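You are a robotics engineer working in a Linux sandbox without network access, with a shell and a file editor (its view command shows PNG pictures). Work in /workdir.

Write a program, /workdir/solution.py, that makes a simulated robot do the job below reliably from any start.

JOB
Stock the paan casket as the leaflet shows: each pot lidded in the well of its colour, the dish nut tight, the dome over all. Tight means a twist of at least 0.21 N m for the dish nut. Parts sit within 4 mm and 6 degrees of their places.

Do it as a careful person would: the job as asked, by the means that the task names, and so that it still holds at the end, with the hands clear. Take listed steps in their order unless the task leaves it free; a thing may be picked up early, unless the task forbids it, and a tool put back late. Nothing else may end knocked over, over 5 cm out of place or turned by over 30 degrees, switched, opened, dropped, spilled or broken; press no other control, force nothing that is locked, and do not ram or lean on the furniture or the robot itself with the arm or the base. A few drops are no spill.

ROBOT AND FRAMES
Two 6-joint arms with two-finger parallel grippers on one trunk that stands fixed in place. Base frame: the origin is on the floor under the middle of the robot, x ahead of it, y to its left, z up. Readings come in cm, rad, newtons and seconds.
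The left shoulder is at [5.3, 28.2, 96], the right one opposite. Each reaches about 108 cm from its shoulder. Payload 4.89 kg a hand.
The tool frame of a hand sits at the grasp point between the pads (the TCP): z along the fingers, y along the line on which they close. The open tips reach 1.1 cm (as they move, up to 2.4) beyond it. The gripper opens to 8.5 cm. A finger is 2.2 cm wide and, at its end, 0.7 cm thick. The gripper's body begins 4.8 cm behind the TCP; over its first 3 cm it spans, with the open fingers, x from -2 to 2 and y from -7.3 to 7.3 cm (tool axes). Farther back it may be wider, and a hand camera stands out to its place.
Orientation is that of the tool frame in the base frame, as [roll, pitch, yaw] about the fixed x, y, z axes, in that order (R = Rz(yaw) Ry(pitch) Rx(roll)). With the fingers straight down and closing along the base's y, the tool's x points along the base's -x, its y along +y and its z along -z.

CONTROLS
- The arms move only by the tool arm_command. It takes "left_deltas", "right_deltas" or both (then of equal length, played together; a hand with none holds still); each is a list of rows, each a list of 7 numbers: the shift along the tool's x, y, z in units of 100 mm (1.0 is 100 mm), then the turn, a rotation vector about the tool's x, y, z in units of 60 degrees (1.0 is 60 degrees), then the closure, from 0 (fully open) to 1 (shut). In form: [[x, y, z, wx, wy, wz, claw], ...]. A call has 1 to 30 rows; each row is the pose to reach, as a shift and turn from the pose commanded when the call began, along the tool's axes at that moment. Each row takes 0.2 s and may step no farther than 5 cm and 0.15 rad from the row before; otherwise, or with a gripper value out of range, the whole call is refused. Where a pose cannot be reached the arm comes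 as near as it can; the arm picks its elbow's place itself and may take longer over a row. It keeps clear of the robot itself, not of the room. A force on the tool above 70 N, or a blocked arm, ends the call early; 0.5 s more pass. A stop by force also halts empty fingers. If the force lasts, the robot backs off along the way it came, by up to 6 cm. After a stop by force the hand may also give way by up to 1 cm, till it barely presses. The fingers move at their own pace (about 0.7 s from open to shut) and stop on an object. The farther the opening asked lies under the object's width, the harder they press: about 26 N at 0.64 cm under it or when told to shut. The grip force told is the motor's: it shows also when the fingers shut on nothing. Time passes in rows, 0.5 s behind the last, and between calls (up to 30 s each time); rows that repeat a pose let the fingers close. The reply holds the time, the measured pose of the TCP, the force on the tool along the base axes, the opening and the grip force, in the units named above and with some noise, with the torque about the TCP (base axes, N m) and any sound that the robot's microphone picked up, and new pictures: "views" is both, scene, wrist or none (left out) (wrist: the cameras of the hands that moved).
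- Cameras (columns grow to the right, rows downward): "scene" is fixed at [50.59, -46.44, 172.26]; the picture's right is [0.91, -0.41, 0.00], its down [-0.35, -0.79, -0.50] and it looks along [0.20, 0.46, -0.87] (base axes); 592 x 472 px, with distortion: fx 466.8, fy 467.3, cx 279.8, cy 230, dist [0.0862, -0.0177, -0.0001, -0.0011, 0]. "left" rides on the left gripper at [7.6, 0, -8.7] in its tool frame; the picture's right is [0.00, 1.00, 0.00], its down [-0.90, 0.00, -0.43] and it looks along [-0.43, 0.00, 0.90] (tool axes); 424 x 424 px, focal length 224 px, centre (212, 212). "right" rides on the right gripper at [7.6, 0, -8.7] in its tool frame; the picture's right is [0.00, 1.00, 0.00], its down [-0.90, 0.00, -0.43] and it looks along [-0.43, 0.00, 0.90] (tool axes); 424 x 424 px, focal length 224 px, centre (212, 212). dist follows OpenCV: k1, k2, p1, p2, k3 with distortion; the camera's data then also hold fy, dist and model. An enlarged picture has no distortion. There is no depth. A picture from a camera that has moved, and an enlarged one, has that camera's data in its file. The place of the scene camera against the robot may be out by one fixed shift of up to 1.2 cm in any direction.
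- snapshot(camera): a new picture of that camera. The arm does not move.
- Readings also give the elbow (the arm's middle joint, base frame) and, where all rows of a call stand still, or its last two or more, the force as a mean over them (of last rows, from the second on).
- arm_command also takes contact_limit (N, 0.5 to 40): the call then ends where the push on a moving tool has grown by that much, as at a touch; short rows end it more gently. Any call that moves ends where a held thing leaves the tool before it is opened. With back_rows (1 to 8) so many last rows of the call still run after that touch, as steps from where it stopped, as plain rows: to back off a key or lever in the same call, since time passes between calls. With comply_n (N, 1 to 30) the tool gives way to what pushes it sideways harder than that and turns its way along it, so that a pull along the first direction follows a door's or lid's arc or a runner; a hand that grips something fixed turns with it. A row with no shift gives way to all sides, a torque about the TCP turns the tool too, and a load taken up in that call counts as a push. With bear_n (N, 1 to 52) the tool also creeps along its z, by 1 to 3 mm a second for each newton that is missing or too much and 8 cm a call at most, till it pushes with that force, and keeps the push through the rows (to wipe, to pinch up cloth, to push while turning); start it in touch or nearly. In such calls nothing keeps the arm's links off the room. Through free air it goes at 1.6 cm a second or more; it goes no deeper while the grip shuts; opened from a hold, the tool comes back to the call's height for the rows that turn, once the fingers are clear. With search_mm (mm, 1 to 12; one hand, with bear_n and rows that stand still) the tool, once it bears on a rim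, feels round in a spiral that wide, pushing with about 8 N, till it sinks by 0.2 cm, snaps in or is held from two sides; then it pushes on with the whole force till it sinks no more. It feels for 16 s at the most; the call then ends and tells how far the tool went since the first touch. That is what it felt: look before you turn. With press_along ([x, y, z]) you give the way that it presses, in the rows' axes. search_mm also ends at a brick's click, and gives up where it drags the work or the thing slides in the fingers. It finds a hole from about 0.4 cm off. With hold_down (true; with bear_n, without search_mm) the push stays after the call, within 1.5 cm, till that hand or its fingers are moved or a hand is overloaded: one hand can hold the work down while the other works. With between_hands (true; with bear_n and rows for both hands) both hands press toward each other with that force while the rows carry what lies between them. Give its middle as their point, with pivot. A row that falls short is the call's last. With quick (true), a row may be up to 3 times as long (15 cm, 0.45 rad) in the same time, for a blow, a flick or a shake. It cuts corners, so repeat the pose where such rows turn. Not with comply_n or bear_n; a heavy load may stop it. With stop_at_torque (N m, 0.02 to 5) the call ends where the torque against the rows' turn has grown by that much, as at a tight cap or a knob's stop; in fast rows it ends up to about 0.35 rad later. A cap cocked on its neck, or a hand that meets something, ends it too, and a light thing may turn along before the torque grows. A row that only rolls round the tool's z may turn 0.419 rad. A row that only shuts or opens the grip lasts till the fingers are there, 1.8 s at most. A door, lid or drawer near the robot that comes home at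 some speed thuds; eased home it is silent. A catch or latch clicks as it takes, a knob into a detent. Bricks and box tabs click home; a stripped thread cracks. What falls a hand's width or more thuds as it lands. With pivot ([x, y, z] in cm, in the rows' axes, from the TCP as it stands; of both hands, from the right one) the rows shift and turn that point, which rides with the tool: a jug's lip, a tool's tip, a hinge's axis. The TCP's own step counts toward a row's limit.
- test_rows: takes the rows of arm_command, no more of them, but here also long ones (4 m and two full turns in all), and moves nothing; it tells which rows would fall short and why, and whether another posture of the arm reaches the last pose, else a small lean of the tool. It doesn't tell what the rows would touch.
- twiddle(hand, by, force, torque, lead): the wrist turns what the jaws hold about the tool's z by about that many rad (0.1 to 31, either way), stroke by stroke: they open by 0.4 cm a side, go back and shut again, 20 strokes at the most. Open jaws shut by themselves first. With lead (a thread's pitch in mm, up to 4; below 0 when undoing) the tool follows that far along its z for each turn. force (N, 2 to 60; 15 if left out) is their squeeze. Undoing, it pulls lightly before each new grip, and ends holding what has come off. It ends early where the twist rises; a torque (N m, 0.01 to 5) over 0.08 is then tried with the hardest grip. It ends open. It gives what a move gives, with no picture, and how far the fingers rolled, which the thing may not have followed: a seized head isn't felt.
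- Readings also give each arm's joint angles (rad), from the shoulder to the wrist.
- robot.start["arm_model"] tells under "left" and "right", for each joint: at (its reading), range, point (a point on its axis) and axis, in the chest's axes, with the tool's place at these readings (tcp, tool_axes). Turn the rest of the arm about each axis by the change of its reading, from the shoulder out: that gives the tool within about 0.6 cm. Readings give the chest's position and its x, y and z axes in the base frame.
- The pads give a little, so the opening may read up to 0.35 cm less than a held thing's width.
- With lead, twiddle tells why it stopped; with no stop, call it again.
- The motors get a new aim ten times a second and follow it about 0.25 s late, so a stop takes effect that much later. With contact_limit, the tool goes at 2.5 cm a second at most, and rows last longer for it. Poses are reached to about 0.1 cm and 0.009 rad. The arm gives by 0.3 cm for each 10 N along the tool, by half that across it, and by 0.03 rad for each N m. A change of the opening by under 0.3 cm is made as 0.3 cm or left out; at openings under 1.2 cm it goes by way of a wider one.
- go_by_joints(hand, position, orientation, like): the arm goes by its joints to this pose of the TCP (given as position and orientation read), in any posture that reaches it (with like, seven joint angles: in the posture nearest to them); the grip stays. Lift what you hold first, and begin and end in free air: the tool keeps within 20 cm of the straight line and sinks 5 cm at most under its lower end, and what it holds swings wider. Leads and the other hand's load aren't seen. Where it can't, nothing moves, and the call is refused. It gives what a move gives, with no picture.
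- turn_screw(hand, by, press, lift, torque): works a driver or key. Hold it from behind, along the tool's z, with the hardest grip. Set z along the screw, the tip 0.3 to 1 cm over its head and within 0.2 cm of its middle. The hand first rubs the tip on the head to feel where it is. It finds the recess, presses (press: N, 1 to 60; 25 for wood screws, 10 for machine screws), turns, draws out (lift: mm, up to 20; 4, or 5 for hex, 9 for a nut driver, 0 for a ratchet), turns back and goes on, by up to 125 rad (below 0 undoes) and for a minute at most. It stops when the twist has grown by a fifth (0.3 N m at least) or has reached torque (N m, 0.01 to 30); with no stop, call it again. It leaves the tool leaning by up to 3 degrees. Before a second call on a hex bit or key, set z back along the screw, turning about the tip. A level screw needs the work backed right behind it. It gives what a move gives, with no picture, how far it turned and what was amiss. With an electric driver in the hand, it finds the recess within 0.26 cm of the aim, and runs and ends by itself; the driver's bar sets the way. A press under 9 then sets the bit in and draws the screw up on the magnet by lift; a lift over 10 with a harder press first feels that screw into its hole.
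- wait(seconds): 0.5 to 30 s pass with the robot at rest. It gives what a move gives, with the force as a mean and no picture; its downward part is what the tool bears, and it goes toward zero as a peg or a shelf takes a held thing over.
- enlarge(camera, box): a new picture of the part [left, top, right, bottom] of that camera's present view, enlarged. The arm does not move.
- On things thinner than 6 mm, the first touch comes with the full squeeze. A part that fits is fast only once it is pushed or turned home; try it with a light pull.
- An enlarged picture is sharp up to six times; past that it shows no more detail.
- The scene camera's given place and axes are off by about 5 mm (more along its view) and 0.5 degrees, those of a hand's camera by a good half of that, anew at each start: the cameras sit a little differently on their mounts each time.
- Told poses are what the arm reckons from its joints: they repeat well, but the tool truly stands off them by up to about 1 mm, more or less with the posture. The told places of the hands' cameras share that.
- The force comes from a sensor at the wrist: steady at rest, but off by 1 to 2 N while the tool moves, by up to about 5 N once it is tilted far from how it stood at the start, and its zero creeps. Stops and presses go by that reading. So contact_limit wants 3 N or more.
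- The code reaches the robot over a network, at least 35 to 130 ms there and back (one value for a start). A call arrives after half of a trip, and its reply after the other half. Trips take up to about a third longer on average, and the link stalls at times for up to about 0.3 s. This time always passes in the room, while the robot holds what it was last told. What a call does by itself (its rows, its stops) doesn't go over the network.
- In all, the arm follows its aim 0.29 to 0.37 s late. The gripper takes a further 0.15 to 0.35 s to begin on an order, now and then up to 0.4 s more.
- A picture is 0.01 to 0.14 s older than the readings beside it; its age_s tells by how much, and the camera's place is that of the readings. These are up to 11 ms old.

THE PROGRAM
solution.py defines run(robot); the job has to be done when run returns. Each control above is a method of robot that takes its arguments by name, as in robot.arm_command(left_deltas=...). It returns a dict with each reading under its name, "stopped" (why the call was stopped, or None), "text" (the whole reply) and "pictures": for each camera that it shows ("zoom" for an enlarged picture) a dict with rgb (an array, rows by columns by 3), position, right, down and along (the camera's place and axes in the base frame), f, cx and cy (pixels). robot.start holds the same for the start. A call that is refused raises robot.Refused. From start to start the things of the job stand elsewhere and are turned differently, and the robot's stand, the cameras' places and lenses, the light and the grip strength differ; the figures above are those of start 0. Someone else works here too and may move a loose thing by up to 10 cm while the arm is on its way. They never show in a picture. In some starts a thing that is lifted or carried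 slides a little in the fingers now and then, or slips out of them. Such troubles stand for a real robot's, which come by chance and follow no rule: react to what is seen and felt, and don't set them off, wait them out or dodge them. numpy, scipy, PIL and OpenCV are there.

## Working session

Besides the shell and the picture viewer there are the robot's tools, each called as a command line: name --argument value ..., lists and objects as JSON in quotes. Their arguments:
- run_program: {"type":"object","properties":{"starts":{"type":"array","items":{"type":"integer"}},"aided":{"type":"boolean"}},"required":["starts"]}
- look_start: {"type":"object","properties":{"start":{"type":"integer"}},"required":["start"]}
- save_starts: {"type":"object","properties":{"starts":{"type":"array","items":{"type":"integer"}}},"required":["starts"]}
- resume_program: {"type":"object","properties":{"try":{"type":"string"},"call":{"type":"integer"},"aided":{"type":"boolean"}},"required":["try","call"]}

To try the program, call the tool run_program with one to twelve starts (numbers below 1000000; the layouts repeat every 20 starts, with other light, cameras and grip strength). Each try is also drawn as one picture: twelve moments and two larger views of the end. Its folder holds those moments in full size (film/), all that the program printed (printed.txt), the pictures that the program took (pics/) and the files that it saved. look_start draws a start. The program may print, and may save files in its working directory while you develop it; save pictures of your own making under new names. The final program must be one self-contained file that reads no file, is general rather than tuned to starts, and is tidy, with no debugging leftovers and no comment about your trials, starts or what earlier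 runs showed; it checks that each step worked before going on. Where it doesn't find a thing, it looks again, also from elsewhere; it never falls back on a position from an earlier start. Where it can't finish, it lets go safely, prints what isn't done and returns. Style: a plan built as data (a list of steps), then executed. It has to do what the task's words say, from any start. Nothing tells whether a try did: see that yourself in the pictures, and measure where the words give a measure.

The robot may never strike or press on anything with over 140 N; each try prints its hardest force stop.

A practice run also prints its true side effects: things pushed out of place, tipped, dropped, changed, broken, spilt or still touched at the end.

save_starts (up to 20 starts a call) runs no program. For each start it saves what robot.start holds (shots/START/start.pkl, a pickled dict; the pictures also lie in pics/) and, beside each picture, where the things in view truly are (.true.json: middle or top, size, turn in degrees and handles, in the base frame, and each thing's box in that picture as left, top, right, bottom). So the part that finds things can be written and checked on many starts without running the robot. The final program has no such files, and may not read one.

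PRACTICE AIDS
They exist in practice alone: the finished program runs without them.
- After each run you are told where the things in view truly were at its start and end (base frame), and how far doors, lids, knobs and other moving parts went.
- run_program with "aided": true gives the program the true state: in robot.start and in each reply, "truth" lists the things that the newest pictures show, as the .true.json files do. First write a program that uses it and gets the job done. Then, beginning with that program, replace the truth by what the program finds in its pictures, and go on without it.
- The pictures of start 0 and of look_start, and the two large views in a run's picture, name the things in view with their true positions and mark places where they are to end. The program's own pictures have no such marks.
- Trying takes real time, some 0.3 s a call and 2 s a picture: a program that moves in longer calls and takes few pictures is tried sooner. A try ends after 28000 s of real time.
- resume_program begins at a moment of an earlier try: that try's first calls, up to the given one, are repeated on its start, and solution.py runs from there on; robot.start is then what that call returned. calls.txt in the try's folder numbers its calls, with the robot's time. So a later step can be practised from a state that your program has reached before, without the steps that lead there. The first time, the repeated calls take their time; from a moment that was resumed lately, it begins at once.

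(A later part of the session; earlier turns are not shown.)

View /tmp/a.png

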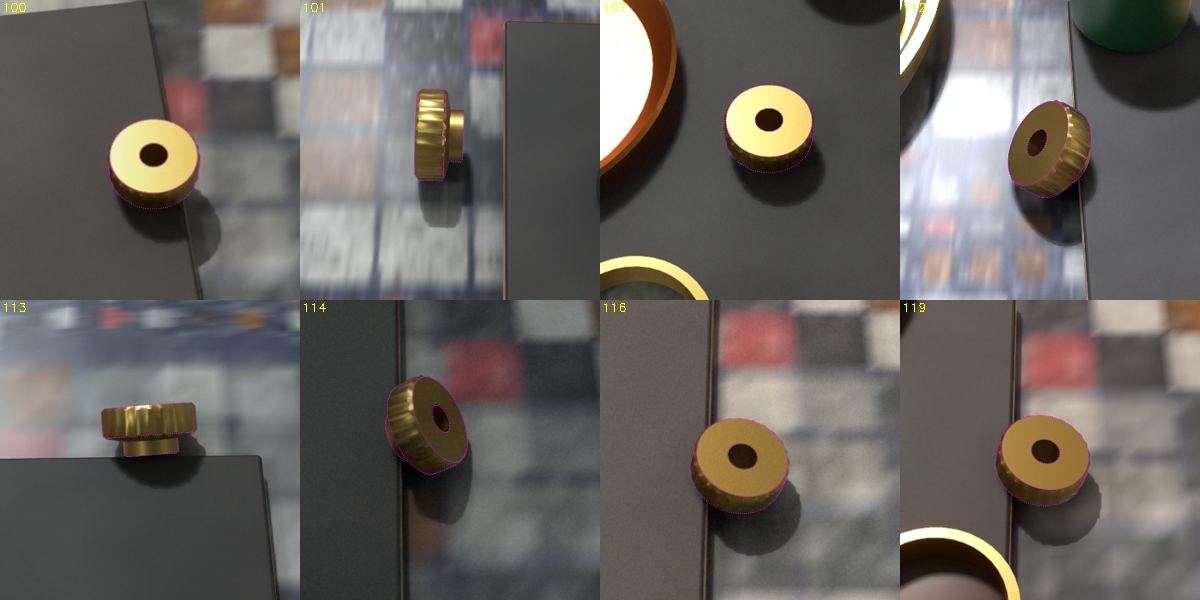

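```bash
cd /workdir/dev && ls && wc -l p*.py dbg.py && cat p1_geometry.py
```

```text
aid.py
base.py
cams.pkl
dbg.py
dims.py
e1.py
e2.py
e3.py
e4.py
e5.py
fits.pkl
fits_tray.pkl
mk.sh
mkd.sh
old
p1_geometry.py
p2_vision.py
p3_arm.py
p4_job.py
t1.py
t2.py
t3.py
t4.py
t5.py
t6.py
t7.py
t8.py
t9.py
util.py
v.py
  309 p1_geometry.py
  312 p2_vision.py
  246 p3_arm.py
  730 p4_job.py
  101 dbg.py
 1698 total
"""Stock the paan casket: pots into their wells, lids, leaf dish, nut, dome.

Every part is a turned shape, so one edge fitter finds them all in the hand cameras' pictures.
Lengths are in cm, angles in degrees unless a name says otherwise.
"""
import itertools
from dataclasses import dataclass, field, replace
from functools import lru_cache

import cv2
import numpy as np
from numpy.lib.stride_tricks import sliding_window_view
from scipy.spatial.transform import Rotation

UP = np.array([0.0, 0.0, 1.0])
FINGERS_DOWN = np.diag([-1.0, 1.0, -1.0])


class Trouble(Exception):
    """A step didn't work as planned. `around` is where a part that went astray is first looked for."""

    def __init__(self, text, around=None):
        super().__init__(text)
        self.around = around


# ---------------------------------------------------------------- geometry

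def norm(v):
    return np.linalg.norm(v, axis=-1)


def unit(v):
    v = np.asarray(v, float)
    return v / np.maximum(norm(v), 1e-9)[..., None]


def flat(v):
    return v * [1, 1, 0]


def wrap(degrees):
    return (degrees + 180) % 360 - 180


def bearing(v):
    return np.degrees(np.arctan2(v[1], v[0]))


def heading(degrees):
    a = np.radians(degrees)
    return np.stack([np.cos(a), np.sin(a), 0 * a], -1)


def angle(a, b):
    return np.degrees(np.arccos(np.clip(unit(a) @ unit(b), -1, 1)))


def spin(vector):
    return Rotation.from_rotvec(vector).as_matrix()


def turn(axis, degrees):
    return spin(unit(axis) * np.radians(degrees))


def swing(a, b):
    """The shortest rotation that takes direction a to direction b."""
    axis = np.cross(a, b)
    return turn(axis if norm(axis) > 1e-6 else np.cross(a, [0.6, 0.8, 0.0]), angle(a, b))


def directions(limit, step):
    """Unit vectors about `step` apart that lean up to `limit` from the vertical."""
    found = []
    for lean in np.arange(0, limit + 1, step):
        count = max(1, round(360 * np.sin(np.radians(lean)) / step))
        found += [turn(heading(a), lean) @ UP for a in np.arange(count) * 360 / count]
    return found


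class Shape:
    """A solid of revolution. Its outline is a list of (radius, height, marks).

    Marks: 'e' the corner shows as a ring-shaped edge; and for the face up to the next corner:
    's' its silhouette shows, 'm' it is bare metal, 'c' it carries the part's colour.
    """

    def __init__(self, name, count, outline, grip=None):
        self.name, self.count, self.grip = name, count, grip
        self.marks = [corner[2] for corner in outline]
        self.start = np.array([corner[:2] for corner in outline], float)
        self.radius, self.height = self.start.max(axis=0)
        self.start[:, 1] -= self.height / 2
        self.run = np.roll(self.start, -1, axis=0) - self.start
        self.size = np.hypot(*self.start.T).max()
        self.cloud = self.surface(0.3 + self.size / 20)

    def marked(self, mark):
        return [i for i, marks in enumerate(self.marks) if mark in marks]

    @staticmethod
    def ring(radius, height, spacing):
        count = max(8, int(2 * np.pi * radius / spacing))
        out = heading((np.arange(count) + 0.5) * 360 / count)
        return radius * out + height * UP, np.cross(UP, out)

    def edges(self, eye, spacing):
        """Points on the rings and silhouettes as seen from `eye`, and the edges' directions."""
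        found = [self.ring(*self.start[i], spacing) for i in self.marked("e")]
        for i in self.marked("s"):
            (r, z), (dr, dz) = self.start[i], self.run[i]
            cosine = (r * dz + dr * (eye[2] - z)) / (dz * np.hypot(eye[0], eye[1]) + 1e-9)
            if abs(cosine) < 1:
                count = max(1, int(np.hypot(dr, dz) / spacing))
                t = ((np.arange(count) + 0.5) / count)[:, None]
                for side in (-1, 1):
                    out = heading(bearing(eye) + side * np.degrees(np.arccos(cosine)))
                    line = dr * out + dz * UP
                    found.append((r * out + z * UP + t * line, np.tile(unit(line), (count, 1))))
        return [np.concatenate(part) for part in zip(*found)]

    def surface(self, spacing, mark=""):
        """Points spread over the faces that bear this mark (all faces if none is given)."""
        rings = [np.zeros((0, 3))]
        for i in self.marked(mark):
            count = int(np.ceil(norm(self.run[i]) / spacing))
            steps = (np.arange(count) + (0.5 if mark else 0.0)) / count
            rings += [self.ring(*(self.start[i] + t * self.run[i]), spacing)[0] for t in steps]
        return np.concatenate(rings)

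    def hides(self, points, eye):
        """Tells for each point whether the solid lies between it and the eye."""
        ray = unit(eye - points)
        (r, z), (dr, dz) = self.start.T, self.run.T
        dz = np.where(np.abs(dz) < 1e-3, 1e-3, dz)
        share, rate = (points[:, 2:] - z) / dz, ray[:, 2:] / dz
        a = (ray[:, :2] ** 2).sum(1)[:, None] - (dr * rate) ** 2
        b = (points[:, :2] * ray[:, :2]).sum(1)[:, None] - (r + dr * share) * dr * rate
        c = (points[:, :2] ** 2).sum(1)[:, None] - (r + dr * share) ** 2
        hit = False
        with np.errstate(invalid="ignore", divide="ignore"):
            root = np.sqrt(b * b - a * c)
            for t in ((root - b) / a, (-root - b) / a):
                hit = hit | (t > 0.06) & (t < norm(eye - points)[:, None]) & (np.abs(share + t * rate - 0.5) <= 0.5)
        return hit.any(axis=1)

    def depth(self, axis):
        """How far the solid reaches below its middle when its axis points this way."""
        return (self.start[:, 0] * np.hypot(axis[0], axis[1]) - self.start[:, 1] * axis[2]).max()


@dataclass(frozen=True)
class Grip:
    """A round stretch of a part for the pads: its width, its ends and the lowest height for the tips."""
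    width: float
    low: float
    high: float
    limit: float


POT = Shape("pot", 5, [
    (0, 0, ""), (1.8, 0, ""), (1.99, 0.2, "esc"), (1.99, 2.92, ""), (2.02, 2.92, "em"), (2.03, 3.4, "em"),
    (1.76, 3.4, "e"), (1.76, 2.4, ""), (0, 2.4, "")], Grip(4.05, 1.7, 3.4, 1.4))
LID = Shape("lid", 5, [
    (0, 0, "m"), (1.5, 0, "esm"), (1.68, 0.6, "m"), (2.07, 0.6, "em"), (2.08, 0.8, "em"), (0.45, 1.2, "m"),
    (0.67, 1.45, "sm"), (0.67, 2.3, "em"), (0, 2.5, "")], Grip(1.34, 1.45, 2.3, 1.27))
NUT = Shape("nut", 1, [
    (0.42, 0, "em"), (0.8, 0, "esm"), (0.8, 0.42, "m"), (1.3, 0.48, ""), (1.38, 0.56, "esm"), (1.38, 1.3, ""),
    (1.31, 1.4, "em"), (0.42, 1.4, "e")], Grip(2.8, 0.5, 1.3, -0.6))
DISH = Shape("dish", 1, [
    (0.43, 0, ""), (5.0, 0, ""), (5.8, 1.04, "em"), (4.9, 0.28, "em"), (1.08, 0.28, "es"), (1.08, 1.6, "e"),
    (0.43, 1.6, "e")], Grip(2.16, 0.55, 1.6, 0.45))
DOME = Shape("dome", 1, [
    (0, 0, ""), (7.76, 0, "es"), (7.83, 6.72, "esm"), (7.52, 7.7, "sm"), (6.4, 9.0, "sm"), (4.8, 10.1, "sm"),
    (2.8, 10.7, "m"), (1.29, 10.95, "e"), (0.6, 11.4, ""), (0.6, 11.8, ""), (1.08, 12.2, "es"), (1.08, 13.55, "e"),
    (0, 14.1, "")], Grip(2.16, 12.0, 13.55, 11.4))
TRAY = Shape("tray", 1, [
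    (0, 0, ""), (8.1, 0, ""), (8.68, 1.8, "em"), (8.25, 1.8, "em"), (7.9, 0.5, "e"), (1.07, 0.5, "e"),
    (0.58, 1.3, "s"), (0.58, 5.55, ""), (1.09, 6.12, "e"), (1.1, 6.42, "e"), (0.38, 6.42, "s"), (0.38, 9.1, ""),
    (0.3, 9.3, "e"), (0, 9.3, "")], Grip(2.18, 5.3, 6.4, 4.5))
WELL = Shape("well", 5, [
    (0, 0, ""), (2.38, 0, "ec"), (2.41, 0.7, "ec"), (2.22, 0.7, "c"), (2.13, 0.53, "ec"), (2.12, 0.02, ""),
    (0, 0.02, "")])
SMALL = (POT, LID, NUT)


@dataclass(frozen=True)
class Seat:
    """A part's place: its foot's height over the tray's foot, there and where it meets its guide."""
    shape: Shape
    height: float
    entry: float
    well: int = None


WELLS = [Seat(WELL, 0.5, 0.5, k) for k in range(5)]
POT_SEATS = [Seat(POT, 0.5, 1.2, k) for k in range(5)]
LID_SEATS = [Seat(LID, 3.33, 3.9, k) for k in range(5)]
DISH_SEAT = Seat(DISH, 6.38, 9.3)
NUT_STARTED = Seat(NUT, 8.75, 9.3)
NUT_HOME = Seat(NUT, 7.98, 9.3)
DOME_SEAT = Seat(DOME, 0.42, 1.8)

WELL_CIRCLE = 4.89      # from the post to the middle of a well
THREAD_PITCH = 1.25     # mm
BOARD = 0.8             # thickness of the boards that the parts lie on or lean against


@dataclass(eq=False)
class Thing:
    """A shape at a pose (its middle and its axes); `score` tells how well a picture bore it out.

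    A pot has its `colour`. The tray has the colours of its wells, and the seats that are filled as `cargo`.
    """
    shape: Shape
    middle: np.ndarray
    axes: np.ndarray = field(default_factory=lambda: np.eye(3))
    score: float = 0.0
    colour: np.ndarray = None
    cargo: tuple = ()

    @property
    def axis(self):
        return self.axes[:, 2]

    @property
    def tilt(self):
        return angle(self.axis, UP)

    @property
    def bottom(self):
        return self.middle[2] - self.shape.depth(self.axis)

    def at(self, height):
        """The point on the axis at this height above the foot."""
        return self.middle + (height - self.shape.height / 2) * self.axis

    def inward(self, points):
        return (points - self.middle) @ self.axes

    def outward(self, points):
        return points @ self.axes.T + self.middle

    def seated(self, seat):
        """The part of this seat as it would sit on this tray."""
        aside = 0 if seat.well is None else WELL_CIRCLE * self.axes @ heading(72.0 * seat.well)
        return Thing(seat.shape, self.at(seat.height + seat.shape.height / 2) + aside)

    def solids(self):
        return [self, *map(self.seated, [*WELLS, *self.cargo] if self.shape is TRAY else [])]


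@dataclass(frozen=True, eq=False)
class Pose:
    """A place of the TCP with the tool's axes."""
    tcp: np.ndarray
    axes: np.ndarray

    def shifted(self, by):
        return Pose(self.tcp + by, self.axes)

    def back(self, length):
        return self.shifted(-length * self.axes[:, 2])

    def take(self, thing):
        """The thing in the tool's frame."""
        return replace(thing, middle=(thing.middle - self.tcp) @ self.axes, axes=self.axes.T @ thing.axes)

    def carry(self, thing):
        """A thing given in the tool's frame, in the base frame."""
        return replace(thing, middle=self.tcp + self.axes @ thing.middle, axes=self.axes @ thing.axes)

    def turn_from(self, other):
        return np.degrees(np.arccos(np.clip((np.sum(self.axes * other.axes) - 1) / 2, -1, 1)))


def attitude(yaw, lean=0.0):
    """Tool axes with the fingers down, the camera looking along `yaw`, and the tips leaning that way."""
    return turn(UP, yaw) @ turn([0, -1, 0], lean) @ FINGERS_DOWN


def tip_reach(opening):
    """How far the finger tips reach beyond the TCP; the linkage swings them forward as they close."""
    return np.sqrt(5.75 ** 2 - (opening / 2 - 0.55) ** 2) - 3.3


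@lru_cache
def hand_boxes(opening):
    """Boxes (low and high corners, tool axes) round the finger tips, the linkage, the body and the camera."""
    half, tip = opening / 2, tip_reach(opening)
    finger = np.array([[[-1.1, half, tip - 1.4], [1.1, half + 0.85, tip]],
                       [[-1.1, half, tip - 3.0], [1.1, half + 1.3, tip - 1.4]],
                       [[-1.4, half, tip - 3.8], [1.4, half + 2.0, tip - 3.0]],
                       [[-2.0, half, tip - 5.8], [2.0, half + 2.8, tip - 3.8]],
                       [[-0.8, half, tip - 5.2], [0.8, min(half + 3.9, 7.5), tip - 3.5]],
                       [[-2.0, 0.6 * half, -6.0], [2.0, min(half + 5.0, 7.5), tip - 5.2]]])
    fingers = np.stack([finger, np.sort(finger * [1, -1, 1], axis=1)], axis=1).reshape(-1, 2, 3)
    body = [[[-2.0, -7.3, -9.5], [2.0, 7.3, -5.2]], [[-4.2, -4.5, -24.0], [4.2, 4.5, -7.8]],
            [[2.0, -2.6, -13.5], [10.3, 2.6, -7.3]]]
    return np.concatenate([fingers, body])


def hand_hides(points, eye, opening):
    """Tells for points in tool axes whether the hand lies between them and its camera."""
    boxes = hand_boxes(opening)[:-1]
    t = (boxes[None] - points[:, None, None]) / (eye - points + 1e-9)[:, None, None]
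    enter, leave = t.min(axis=2).max(axis=2), t.max(axis=2).min(axis=2)
    return ((enter < leave) & (leave > 0) & (enter < 1)).any(axis=1)
```

```bash
cd /workdir/dev && cat p2_vision.py
```

```text
# ---------------------------------------------------------------- vision

PICTURE = 424           # pixels to a side


class Sight:
    """What a hand camera can see from one pose of its hand."""

    def __init__(self, eye, axes, focal, centre, hand, opening, blockers):
        self.eye, self.axes, self.focal, self.centre = eye, axes, focal, centre
        self.hand, self.opening, self.blockers = hand, opening, blockers

    def project(self, points):
        local = (points - self.eye) @ self.axes
        return self.focal * local[..., :2] / np.maximum(local[..., 2:], 0.1) + self.centre

    def on_level(self, pixels, height):
        rays = np.concatenate([(pixels - self.centre) / self.focal, np.ones_like(pixels[..., :1])], -1) @ self.axes.T
        return self.eye + rays * (height - self.eye[2]) / np.minimum(rays[..., 2:], -0.05)

    def scale(self, point):
        """Pixels to the cm at this point."""
        return self.focal / max((point - self.eye) @ self.axes[:, 2], 1.0)

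    def inside(self, points):
        pixels = self.project(points)
        return ((pixels > 2) & (pixels < PICTURE - 3)).all(axis=-1)

    def shows(self, points, solids=()):
        """Tells which points lie in the picture, hidden neither by the hand nor by solids."""
        tcp, axes = self.hand.tcp, self.hand.axes
        seen = self.inside(points) & ~hand_hides((points - tcp) @ axes, (self.eye - tcp) @ axes, self.opening)
        rays = unit(points - self.eye)
        for solid in (*solids, *self.blockers):
            near = seen & (norm(np.cross(rays, solid.middle - self.eye)) < solid.shape.size)
            if near.any():
                seen[near] = ~solid.shape.hides(solid.inward(points[near]), solid.inward(self.eye))
        return seen

    def share(self, thing):
        """How much of the thing's widest ring would show but for the thing itself."""
        ring = Shape.ring(*thing.shape.start[thing.shape.start[:, 0].argmax()], thing.shape.radius / 5)[0]
        return self.shows(thing.outward(ring)).mean()


class View(Sight):
    """A sight with its white-balanced picture."""

    def __init__(self, rgb, *sight):
        super().__init__(*sight)
        self.rgb = np.float32(rgb)
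        self.image = cv2.GaussianBlur(np.log(self.rgb + 25), (0, 0), 0.7)

    def sample(self, image, pixels):
        grid = pixels.reshape(len(pixels), -1, 2).astype(np.float32)
        values = cv2.remap(image, grid, None, cv2.INTER_LINEAR, borderMode=cv2.BORDER_REPLICATE)
        return values.reshape(pixels.shape[:-1] + image.shape[2:])

    def edges(self, thing, spacing):
        """The visible edge points of a thing, their pixels and the edges' normals in the picture."""
        solids, points, lines = thing.solids(), [], []
        for solid in solids:
            local, along = solid.shape.edges(solid.inward(self.eye), spacing)
            points.append(solid.outward(local))
            lines.append(along @ solid.axes.T)
        points, lines = np.concatenate(points), np.concatenate(lines)
        seen = self.shows(points, solids)
        points, lines = points[seen], lines[seen]
        pixels = self.project(points)
        along = self.project(points + 0.01 * lines) - pixels
        long = norm(along) > 0.004 * self.scale(thing.middle)
        return points[long], pixels[long], unit(along[long])[:, ::-1] * [1, -1]

    def colours(self, thing, mark, solids=None):
        """The colours of the visible faces that bear this mark."""
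        points = thing.outward(thing.shape.surface(thing.shape.size / 12, mark))
        points = points[self.shows(points, solids or [thing])]
        return self.sample(self.rgb, self.project(points)).astype(float) if len(points) else np.zeros((0, 3))

    def colour(self, thing, solids=None):
        """A pot's or a well's colour as a point of the hue plane, or nothing where too little shows."""
        colours = self.colours(thing, "c", solids)
        if len(colours) < 12:
            return None
        shares = colours / (colours.sum(axis=1, keepdims=True) + 15)
        chroma = np.median(shares @ [[1, 0], [-0.5, 0.866], [-0.5, -0.866]], axis=0)
        return chroma * norm(chroma) / (norm(chroma) ** 2 + 0.06 ** 2)

    def edge_peaks(self, pixels, normals, reach):
        """Along each normal: the offsets of the picture's edges within `reach` pixels, and their clarity."""
        offsets = np.arange(-np.ceil(reach) - 2, np.ceil(reach) + 3)
        across = pixels[:, None] + offsets[:, None] * normals[:, None]
        along = normals[:, None, ::-1] * [1, -1]
        strips = [self.sample(self.image, across + k * along) for k in (-1.5, 0, 1.5)]
        mean = sum(strips) / 3
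        slope = norm(mean[:, 2:] - mean[:, :-2]) / 2
        skew = norm(strips[2] - strips[0])[:, 2:-2] / 3
        before, peak, after = slope[:, :-2], slope[:, 1:-1], slope[:, 2:]
        crest = (peak >= before) & (peak > after)
        shift = np.where(crest, (after - before) / (2 * (2 * peak - before - after) + 1e-9), 0)
        clarity = crest * peak ** 2 / (peak ** 2 + (3 * skew) ** 2 + 0.025 ** 2)
        return offsets[2:-2] + shift, clarity, peak

    def edge_field(self, point, half, step):
        """Edge directions in a small picture that looks straight at a point, `step` cm to the pixel."""
        axes = swing(self.axes[:, 2], point - self.eye) @ self.axes
        grid = np.arange(-half, half + 1) * step
        points = point + grid[None, :, None] * axes[:, 0] + grid[:, None, None] * axes[:, 1]
        smooth = cv2.GaussianBlur(self.image, (0, 0), max(0.3, 0.5 * step * self.scale(point)))
        patch = self.sample(smooth, self.project(points))
        gy, gx = np.gradient(patch, axis=(0, 1))
        xx, yy, xy = [cv2.GaussianBlur((a * b).sum(-1), (0, 0), 0.8) for a, b in ((gx, gx), (gy, gy), (gx, gy))]
        return axes, np.stack([xx - yy, 2 * xy], -1) / (xx + yy + 0.06 ** 2)[..., None]


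def search(view, guesses, spread, keep=4):
    """Slides each guessed pose across the picture by up to `spread`; gives those that match best."""
    point, shape = guesses[0].middle, guesses[0].shape
    step = max(shape.size / 28, 0.9 / view.scale(point))
    slide = int(np.ceil(spread / step))
    half = slide + int(1.35 * shape.size / step) + 4
    axes, directions_seen = view.edge_field(point, half, step)
    windows = sliding_window_view(directions_seen, (2 * slide + 1,) * 2, axis=(0, 1))
    distance, found = norm(point - view.eye), []
    for guess in guesses:
        points, pixels, normals = view.edges(guess, 2.5 * step)
        if len(points) < 12:
            continue
        ends = view.on_level(pixels + normals[:, ::-1] * [1, -1], points[:, 2:])
        local = (np.stack([points, ends]) - view.eye) @ axes
        first, second = local[..., :2] / local[..., 2:] * distance / step
        dx, dy = unit(second - first).T
        column, row = np.clip(np.round(first).astype(int) + half - slide, 0, len(windows) - 1).T
        match = np.einsum("nk,nkij->ij", np.stack([dy * dy - dx * dx, -2 * dx * dy], 1), windows[row, column])
        down, right = np.array(np.unravel_index(match.argmax(), match.shape)) - slide
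        shift = step * (right * axes[:, 0] + down * axes[:, 1])
        ray = guess.middle + shift - view.eye
        middle = view.eye + ray * (guess.middle[2] - view.eye[2]) / ray[2]
        found.append(replace(guess, middle=middle, score=match.max() / (len(points) + 15)))
    best = []
    for thing in sorted(found, key=lambda t: -t.score):
        if len(best) < keep and not any(alike(thing, other) for other in best):
            best.append(thing)
    return best


def alike(a, b):
    return a.shape is not TRAY and norm(a.middle - b.middle) < 0.5 and angle(a.axis, b.axis) < 15


def edge_equations(view, thing, width):
    """Matches the thing's edges to the picture's; gives points, gradients (px/cm), offsets (px), weights."""
    points, pixels, normals = view.edges(thing, max(thing.shape.size / 30, 3 / view.scale(thing.middle)))
    if len(points) < 8:
        return np.zeros((0, 3)), np.zeros((0, 3)), np.zeros(0), np.zeros(0)
    offsets, clarity, strength = view.edge_peaks(pixels, normals, 2.5 * width)
    weights = clarity * np.exp(-0.5 * (offsets / width) ** 2)
    pick = np.arange(len(points)), (weights * np.sqrt(strength)).argmax(axis=1)
    local = (points - view.eye) @ view.axes
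    slant = -(normals * local[:, :2]).sum(1, keepdims=True) / local[:, 2:]
    gradient = (view.focal / local[:, 2:] * np.hstack([normals, slant])) @ view.axes.T
    return points, gradient, offsets[pick], weights[pick]


def widths(view, thing, rough):
    """Ever narrower bands (px) in which edges are matched."""
    scale = view.scale(thing.middle)
    return np.geomspace(max(1.5, rough * scale), 1.0, 7)


def refine(view, thing, rough, firmness):
    """Fits the pose to the picture's edges. The guessed height counts with this firmness (1/cm)."""
    height = thing.middle[2]
    for width in widths(view, thing, rough):
        points, gradient, offsets, weights = edge_equations(view, thing, width)
        rows = np.hstack([gradient, np.cross(points - thing.middle, gradient)])
        weights = weights / (4 * width ** 2)
        damping = np.diag([0.3, 0.3, 0.3 + firmness ** 2, *[1e9 if thing.shape is TRAY else 3.0] * 2, 3.0])
        pull = np.array([0, 0, firmness ** 2 * (height - thing.middle[2]), 0, 0, 0])
        step = np.linalg.solve(rows.T * weights @ rows + damping, rows.T @ (weights * offsets) + pull)
        thing = replace(thing, middle=thing.middle + step[:3], axes=spin(step[3:]) @ thing.axes)
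    return replace(thing, score=support(view, thing))


def support(view, thing):
    """The share of the thing's visible edges that the picture shows."""
    weights = edge_equations(view, thing, max(1.0, 0.025 * view.scale(thing.middle)))[3]
    return weights.sum() / (len(weights) + 15)


def best_fit(view, guesses, spread, keep=4, firmness=2.0):
    """The pose that the picture supports best, starting from guesses that are within `spread`."""
    rough = guesses[0].shape.size / 28
    fits = [refine(view, thing, rough, firmness) for thing in search(view, guesses, spread, keep)]
    if not fits:
        return replace(guesses[0], score=0.0)
    best = max(fits, key=lambda t: t.score)
    if best.score > 0.25:
        for stretch in (-0.025, 0.025):
            deeper = replace(best, middle=best.middle + stretch * (best.middle - view.eye))
            if abs(deeper.middle[2] - best.middle[2]) * firmness < 2:
                fits.append(refine(view, deeper, rough / 2, firmness))
    return max(fits, key=lambda t: t.score)


def nearby(thing):
    """The thing's pose and some that are turned a little from it."""
    if thing.shape is TRAY:
        return [replace(thing, axes=turn(UP, yaw) @ thing.axes) for yaw in (0, -6, 6)]
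    step = 12 if thing.shape in SMALL else 4
    return [replace(thing, axes=thing.axes @ swing(UP, axis)) for axis in directions(step, step)]


def resting(view, shape, point, table, any_way=False, cargo=()):
    """Poses in which a part may rest on the table or a board, along the line of sight to a point."""
    if shape is TRAY:
        poses = [(turn(UP, yaw), 0.0) for yaw in range(0, 360 if 0 < len(cargo) < 10 else 72, 6)]
    else:
        limit, step = {DISH: (10, 10), DOME: (5, 5)}.get(shape, (180, 15) if any_way or shape is NUT else (30, 15))
        poses = [(swing(UP, axis), BOARD / 4) for axis in directions(limit, step)] + [(np.eye(3), BOARD)]
    pixel = view.project(point)
    return [Thing(shape, view.on_level(pixel, table + lift + shape.depth(axes[:, 2])), axes, cargo=cargo)
            for axes, lift in poses]


def white_point(rgb):
    """The camera's colour cast, taking the room to be grey on the whole."""
    colours = rgb[:250].reshape(-1, 3).astype(float)
    colours = colours[(colours.min(axis=1) > 30) & (colours.max(axis=1) < 245)]
    return np.median(colours / colours.mean(axis=1, keepdims=True), axis=0)


def metallic(colours, shape):
    """Tells which white-balanced colours look like this part's metal: copper or brass."""
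    hue, saturation, _ = cv2.cvtColor(np.float32(colours / 255).reshape(1, -1, 3), cv2.COLOR_RGB2HSV)[0].T
    low, high, least = (12, 62, 0.3) if shape is DISH else (31, 66, 0.22)
    return ((hue > low) & (hue < high) & (saturation > least)).reshape(colours.shape[:-1])


def metal_share(view, thing):
    colours = view.colours(thing, "m")
    return (metallic(colours, thing.shape) | (colours.min(axis=1) > 200)).mean() if len(colours) else 0.0


def metal_spots(view, shape, table, count, taken=(), back=np.inf):
    """Places, nearer than `back`, where metal of about this part's size shows beside the things `taken`."""
    height, cell = table + min(shape.height / 2 + BOARD, 7.0), 0.2
    middle = view.on_level(np.full(2, PICTURE / 2), height)
    steps = np.arange(-50, 50, cell)
    points = middle + np.stack(np.meshgrid(steps, steps, [0.0], indexing="ij"), -1)[:, :, 0]
    pixels = view.project(points)
    metal = metallic(view.sample(view.rgb, pixels), shape) & view.inside(points) & (points[..., 0] < back)
    metal[metal] = view.shows(view.on_level(pixels[metal], table), taken)
    across = 2 * int(shape.radius / cell) + 3
    disc = cv2.getStructuringElement(cv2.MORPH_ELLIPSE, (across, across)).astype(np.float32)
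    density = cv2.GaussianBlur(cv2.filter2D(metal.astype(np.float32), -1, disc / disc.sum()), (0, 0), across / 8)
    spots = []
    while len(spots) < count and density.max() > 0.04:
        spots.append(points[np.unravel_index(density.argmax(), density.shape)])
        density[norm(points - spots[-1]) < 1.4 * shape.radius] = 0
    return spots


def merit(view, thing):
    """Edge support, marked down where the thing doesn't show its metal."""
    return thing.score * min(1.0, 0.5 + metal_share(view, thing))


def overlap(a, b):
    return norm(flat(a.middle - b.middle)) < a.shape.radius + b.shape.radius - 0.7


def find_large(view, shape, table, back=np.inf, cargo=()):
    """Looks through the whole picture for the tray, the dome or the dish; gives the likely finds."""
    fits = [best_fit(view, resting(view, shape, spot, table, cargo=cargo), 0.6 * shape.radius, 3)
            for spot in metal_spots(view, shape, table, 5, back=back)]
    fits = [replace(thing, score=merit(view, thing)) for thing in fits]
    return [thing for thing in sorted(fits, key=lambda t: -t.score)[:1] if thing.score > 0.33]


def find_small(view, table, taken, back, any_way=False):
    """Looks through the whole picture for pots, lids and the nut."""
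    fits = []
    for spot in metal_spots(view, LID, table, 20, taken, back):
        for shape in SMALL:
            thing = best_fit(view, resting(view, shape, spot, table, any_way), 1.8, 2)
            fits.append(replace(thing, score=merit(view, thing)))
    found = []
    for thing in sorted(fits, key=lambda t: -t.score):
        if thing.score > 0.2 and not any(overlap(thing, other) for other in (*found, *taken)):
            found.append(thing)
    return found


def mount_error(sightings):
    """From fits of the tray in several views: the camera's shift and turn in its own axes, and the misfit."""
    first, rows, values = sightings[0][1], [], []
    for view, tray in sightings:
        points, gradient, offsets, weights = edge_equations(view, tray, 1.0)
        fifths = round(bearing(first.axes.T @ tray.axes[:, 0]) / 72)
        common = replace(first, axes=first.axes @ turn(UP, 72 * fifths)).outward(tray.inward(points))
        scale = np.sqrt(weights / weights.sum()) / view.scale(tray.middle)
        rows.append(scale[:, None] * np.hstack([
            -gradient @ view.axes, -np.cross(points - view.eye, gradient) @ view.axes,
            gradient, np.cross(points - tray.middle, gradient)[:, 2:]]))
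        values.append(scale * (offsets + (gradient * (points - common)).sum(axis=1)))
    rows, values = np.concatenate(rows), np.concatenate(values)
    prior = np.diag((0.002 / np.array([0.3] * 3 + [0.006] * 3 + [10.0] * 4)) ** 2)
    step = np.linalg.solve(rows.T @ rows + prior, rows.T @ values)
    return step[:3], step[3:6], first.middle + step[6:9], norm(rows @ step - values) / np.sqrt(len(sightings))
```

```bash
cd /workdir/dev && cat p3_arm.py
```

```text
# ---------------------------------------------------------------- arms

OPEN = 8.5              # the gripper's widest opening
JOINT_RADIUS = 6.5      # balls of this size cover the wrist and the forearm


class Arm:
    """One arm: its readings, its reach, its moves and its camera."""

    def __init__(self, robot, side):
        self.robot, self.side, self.sign = robot, side, 1 if side == "left" else -1
        model, picture = robot.start["arm_model"][side], robot.start["pictures"][side]
        points, axes = np.array(model["point"]), np.array(model["axis"])
        self.upper, self.fore = norm(np.cross(np.diff(points[[1, 3, 4]], axis=0), axes[1]))
        self.offset = abs((points[5] - points[0]) @ axes[1])
        self.knuckle = abs((points[6] - points[5]) @ axes[5])
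        self.hand = abs((model["tcp"] - points[5]) @ axes[6])
        self.base = robot.start["chest position"] + points[0]
        self.read(robot.start)
        self.asked = OPEN
        self.load = None
        eye, axes = self.told(picture)
        self.mount = (eye - self.pose.tcp) @ self.pose.axes, self.pose.axes.T @ axes
        self.mount_error = np.zeros(3), np.zeros(3)
        self.focal, self.white = picture["f"], white_point(picture["rgb"])

    def read(self, reply):
        def reading(name):
            return np.array(reply[f"{self.side}_{name}"], float)
        self.pose = Pose(reading("position"), Rotation.from_euler("xyz", reading("orientation")).as_matrix())
        self.opening, self.torque = round(float(reading("opening")), 1), reading("wrist_torque")
        self.stopped = reply["stopped"]

    def call(self, control, **arguments):
        try:
            reply = getattr(self.robot, control)(**arguments)
        except self.robot.Refused as refusal:
            raise Trouble(f"the robot refused a call: {refusal}") from refusal
        if f"{self.side}_position" in reply:
            self.read(reply)
        return reply

    def aim(self, point):
        """The heading of the arm's plane when the wrist is over this point."""
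        out = flat(point - self.base)
        return bearing(out) + self.sign * np.degrees(np.arcsin(self.offset / max(norm(out), self.offset)))

    def posture(self, pose):
        """By how much the arm could stretch farther at this pose, and points along its wrist and forearm."""
        wrist = pose.back(self.hand).tcp
        across = heading(self.aim(wrist) + 90)
        ahead = unit(np.cross(pose.axes[:, 2], across))
        second = wrist - self.knuckle * ahead
        first = second + self.sign * self.offset * across
        span, along = norm(first - self.base), unit(first - self.base)
        spare = self.upper + self.fore - span
        if angle(-pose.axes[:, 0], ahead) > 160 or min(wrist[0], second[0]) < self.base[0] + 24:
            spare = -np.inf
        cosine = np.clip((span ** 2 + self.upper ** 2 - self.fore ** 2) / (2 * span * self.upper), -1, 1)
        elbow = self.base + self.upper * (cosine * along + np.sqrt(1 - cosine ** 2) * np.cross(along, across))
        return spare, np.array([wrist, second, *np.linspace(second, first, 3)[1:], *np.linspace(first, elbow, 6)[1:4]])

    def spare(self, pose):
        return self.posture(pose)[0]

    def within_reach(self, pose, margin=1.0):
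        """The pose, drawn toward the shoulder as far as it takes."""
        for _ in range(3):
            lack = margin - self.spare(pose)
            if 0 < lack < np.inf:
                pose = pose.shifted(lack * unit(flat(self.base - pose.tcp)))
        return pose

    def yaw_and_lean(self, pose):
        """The tool's yaw, counted through the arm's heading, and its lean as a rotation vector behind the yaw."""
        level = swing(pose.axes[:, 2], -UP) @ pose.axes
        ahead = self.aim(pose.back(self.hand).tcp)
        yaw = ahead + wrap(bearing(-level[:, 0]) - ahead)
        return yaw, Rotation.from_matrix(turn(UP, -yaw) @ pose.axes @ FINGERS_DOWN).as_rotvec()

    def line(self, start, goal, pace):
        """Poses for the rows of a straight move, `pace` cm apart, that begins and ends gently."""
        (yaw, lean), (last_yaw, last_lean) = self.yaw_and_lean(start), self.yaw_and_lean(goal)
        turning = np.hypot(np.radians(last_yaw - yaw), norm(last_lean - lean)) / min(0.11, pace / 12)
        count = int(np.ceil(max(norm(goal.tcp - start.tcp) / pace, turning, 0.1))) + 2
        speeds = np.minimum(np.minimum(np.arange(count), np.arange(count)[::-1]) + 1, 3)
        return [Pose(start.tcp + t * (goal.tcp - start.tcp),
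                     turn(UP, yaw + t * (last_yaw - yaw)) @ spin(lean + t * (last_lean - lean)) @ FINGERS_DOWN)
                for t in np.cumsum(speeds) / speeds.sum()]

    def follow(self, poses, **options):
        """Runs through the poses; tells why the arm stopped short, if it did."""
        for first in range(0, len(poses), 24):
            rows = [[*(pose.tcp - self.pose.tcp) @ self.pose.axes / 10,
                     *Rotation.from_matrix(self.pose.axes.T @ pose.axes).as_rotvec() / np.radians(60),
                     1 - self.asked / OPEN] for pose in poses[first:first + 24]]
            self.call("arm_command", **{f"{self.side}_deltas": np.array(rows).tolist()}, **options)
            if self.stopped:
                break
        return self.stopped

    def glide(self, goal, pace=2.0, **options):
        return self.follow([*self.line(self.pose, goal, pace), goal], **options)

    def set_opening(self, opening):
        self.asked = min(opening, OPEN)
        self.follow([self.pose])

    @staticmethod
    def told(picture):
        left, _, right = np.linalg.svd(np.stack([picture["right"], picture["down"], picture["along"]], 1))
        return np.array(picture["position"], float), left @ right

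    def camera(self, pose):
        """The camera's true place and axes at this pose of the hand."""
        axes = pose.axes @ self.mount[1]
        return pose.tcp + pose.axes @ self.mount[0] + axes @ self.mount_error[0], axes @ spin(self.mount_error[1])

    def facing(self, point, axes, distance, ahead):
        """The pose from which the camera sees a point at this distance, `ahead` degrees off the tool's z."""
        return Pose(point - axes @ (self.mount[0] + distance * turn([0, -1, 0], ahead) @ UP), axes)

    def sight(self, pose, blockers=()):
        return Sight(*self.camera(pose), self.focal, np.full(2, PICTURE / 2), pose, self.opening, blockers)

    def view(self, blockers=(), point=None, half=None):
        """Takes a picture: the whole, or enlarged to `half` cm round a point."""
        if point is None:
            picture = self.call("snapshot", camera=self.side)["pictures"][self.side]
        else:
            sight = self.sight(self.pose)
            reach = np.clip(half * sight.scale(point) / np.cos(np.radians(
                min(40, angle(point - sight.eye, sight.axes[:, 2])))), 25, PICTURE / 2)
            middle = np.clip(sight.project(point), reach, PICTURE - reach)
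            box = [int(v) for v in (*middle - reach, *middle + reach)]
            picture = self.call("enlarge", camera=self.side, box=box)["pictures"]["zoom"]
        eye, axes = self.told(picture)
        self.pose = Pose(eye - axes @ self.mount[1].T @ self.mount[0], axes @ self.mount[1].T)
        return View(picture["rgb"] / self.white, *self.camera(self.pose), picture["f"],
                    np.array([picture["cx"], picture["cy"]]) - 0.5, self.pose, self.opening, blockers)


class Room:
    """What an arm has to keep clear of: things, a level `floor`, and whatever stands behind `back`."""

    def __init__(self, things, floor, back):
        self.solids = [solid for thing in things for solid in thing.solids()]
        self.clouds = [solid.outward(solid.shape.cloud) for solid in self.solids]
        self.floor, self.back = floor, back

    def clearance(self, arm, pose, opening, load=None, enough=2.5):
        """The smallest gap round the arm, the hand and its load. The finger tips may go down to the floor."""
        boxes, joints = hand_boxes(opening), arm.posture(pose)[1]
        if load:
            cloud = load.outward(load.shape.cloud)
            boxes = np.concatenate([boxes, [[cloud.min(axis=0), cloud.max(axis=0)]]])
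        middles, halves = boxes.mean(axis=1), (boxes[:, 1] - boxes[:, 0]) / 2
        places, spans = pose.tcp + middles @ pose.axes.T, halves @ np.abs(pose.axes.T)
        gap = min(enough, (places - spans)[2:, 2].min() - self.floor, self.back - (places + spans)[:, 0].max(),
                  joints[:, 2].min() - JOINT_RADIUS - self.floor, self.back - joints[:, 0].max() - JOINT_RADIUS)
        for solid, cloud in zip(self.solids, self.clouds):
            limit = gap + solid.shape.size
            near = norm(np.maximum(np.abs((solid.middle - pose.tcp) @ pose.axes - middles) - halves, 0)) < limit
            if near.any():
                local = ((cloud - pose.tcp) @ pose.axes)[:, None]
                gap = min(gap, norm(np.maximum(np.abs(local - middles[near]) - halves[near], 0)).min())
            near = norm(joints - solid.middle) - JOINT_RADIUS < limit
            if near.any():
                gap = min(gap, norm(cloud[:, None] - joints[near]).min() - JOINT_RADIUS)
        return gap

    def route(self, arm, goal, level):
        """Waypoints to the goal, as low as is clear. Long ways keep the tips and the load above `level`."""
        def gap(pose):
            return self.clearance(arm, pose, max(arm.opening, round(arm.asked, 1)), arm.load)

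        def raised(pose, height, margin):
            up = pose.shifted(max(0.0, height - pose.tcp[2]) * UP)
            return arm.within_reach(up, margin) if up.tcp[2] > pose.tcp[2] or margin > 1 else pose

        def hang(pose):
            return max(2.5, pose.tcp[2] - pose.carry(arm.load).bottom if arm.load else 0)

        start = arm.pose
        needed = min(2.0, gap(start), gap(goal)) - 0.15
        lowest = min(start.tcp[2], goal.tcp[2])
        if norm(flat(goal.tcp - start.tcp)) > 5:
            lowest = max(lowest, level + hang(start), level + hang(goal))
        for margin, lift in itertools.product((1.0, 6.0), (0, 3, 6, 10, 15, 21)):
            points = [start]
            for pose in (raised(start, lowest + lift, margin), raised(goal, lowest + lift, margin), goal):
                if pose is goal or min(norm(pose.tcp - points[-1].tcp), norm(pose.tcp - goal.tcp)) > 0.3:
                    points.append(pose)
            poses = [pose for a, b in zip(points, points[1:]) for pose in arm.line(a, b, 2.5)]
            if all(arm.spare(pose) > -1 or arm.spare(pose) == -np.inf for pose in poses):
                if all(gap(pose) >= needed for pose in poses):
                    return points
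        raise Trouble("there is no clear way for the arm")


def grasps(arm, part, floor, leans):
    """Poses that take the part across its grip, each with its lean to the part's axis and its bite."""
    grip = part.shape.grip
    middle, length = (grip.low + grip.high) / 2, grip.high - grip.low
    centre, tilted = part.at(middle), swing(UP, part.axis)
    first = bearing(part.axis) if part.tilt > 4 else arm.aim(centre)
    for lean, yaw in itertools.product(leans, first + np.arange(0, 360, 15)):
        axes = tilted @ attitude(yaw, lean)
        if axes[2, 2] > -0.45:
            continue
        cosine, options = np.cos(np.radians(lean)), []
        for aside in (0.0, -0.4, 0.4):
            corners = np.outer([aside - 1.1, aside + 1.1], axes[:, 0])
            depth = min(length / 2 * cosine + 0.3, (middle - grip.limit + (corners @ part.axis).min()) / cosine,
                        (centre[2] + corners[:, 2].min() - (grip.width / 2 + 1.3) * abs(axes[2, 1]) - floor)
                        / -axes[2, 2])
            options.append((depth - 0.25 * abs(aside), depth, aside))
        _, depth, aside = max(options)
        bite = length / 2 * cosine + depth
        if bite > 0.35:
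            yield Pose(centre + axes @ [aside, 0, depth - tip_reach(grip.width)], axes), lean, bite


def placings(load, target, first):
    """Poses that set a load (in the tool's frame) down as the target stands, from the yaw `first` on."""
    upright = swing(FINGERS_DOWN @ load.axis, UP) @ FINGERS_DOWN
    for yaw in first + np.arange(0, 360, 15):
        axes = turn(UP, yaw) @ upright
        yield Pose(target.middle - axes @ load.middle, axes)


def cheapest(options, surcharge):
    """Of (cost, option) pairs, the one that is cheapest with its surcharge, which is dear to work out."""
    best = np.inf, None
    for cost, option in sorted(options, key=lambda pair: pair[0]):
        if cost >= best[0]:
            break
        best = min(best, (cost + surcharge(option), option), key=lambda pair: pair[0])
    return best


def tightness(gap, wanted):
    """The cost of working with this gap round the hand."""
    return np.inf if gap < 0.12 else 3 * max(0.0, 1 - gap / wanted) ** 2
```

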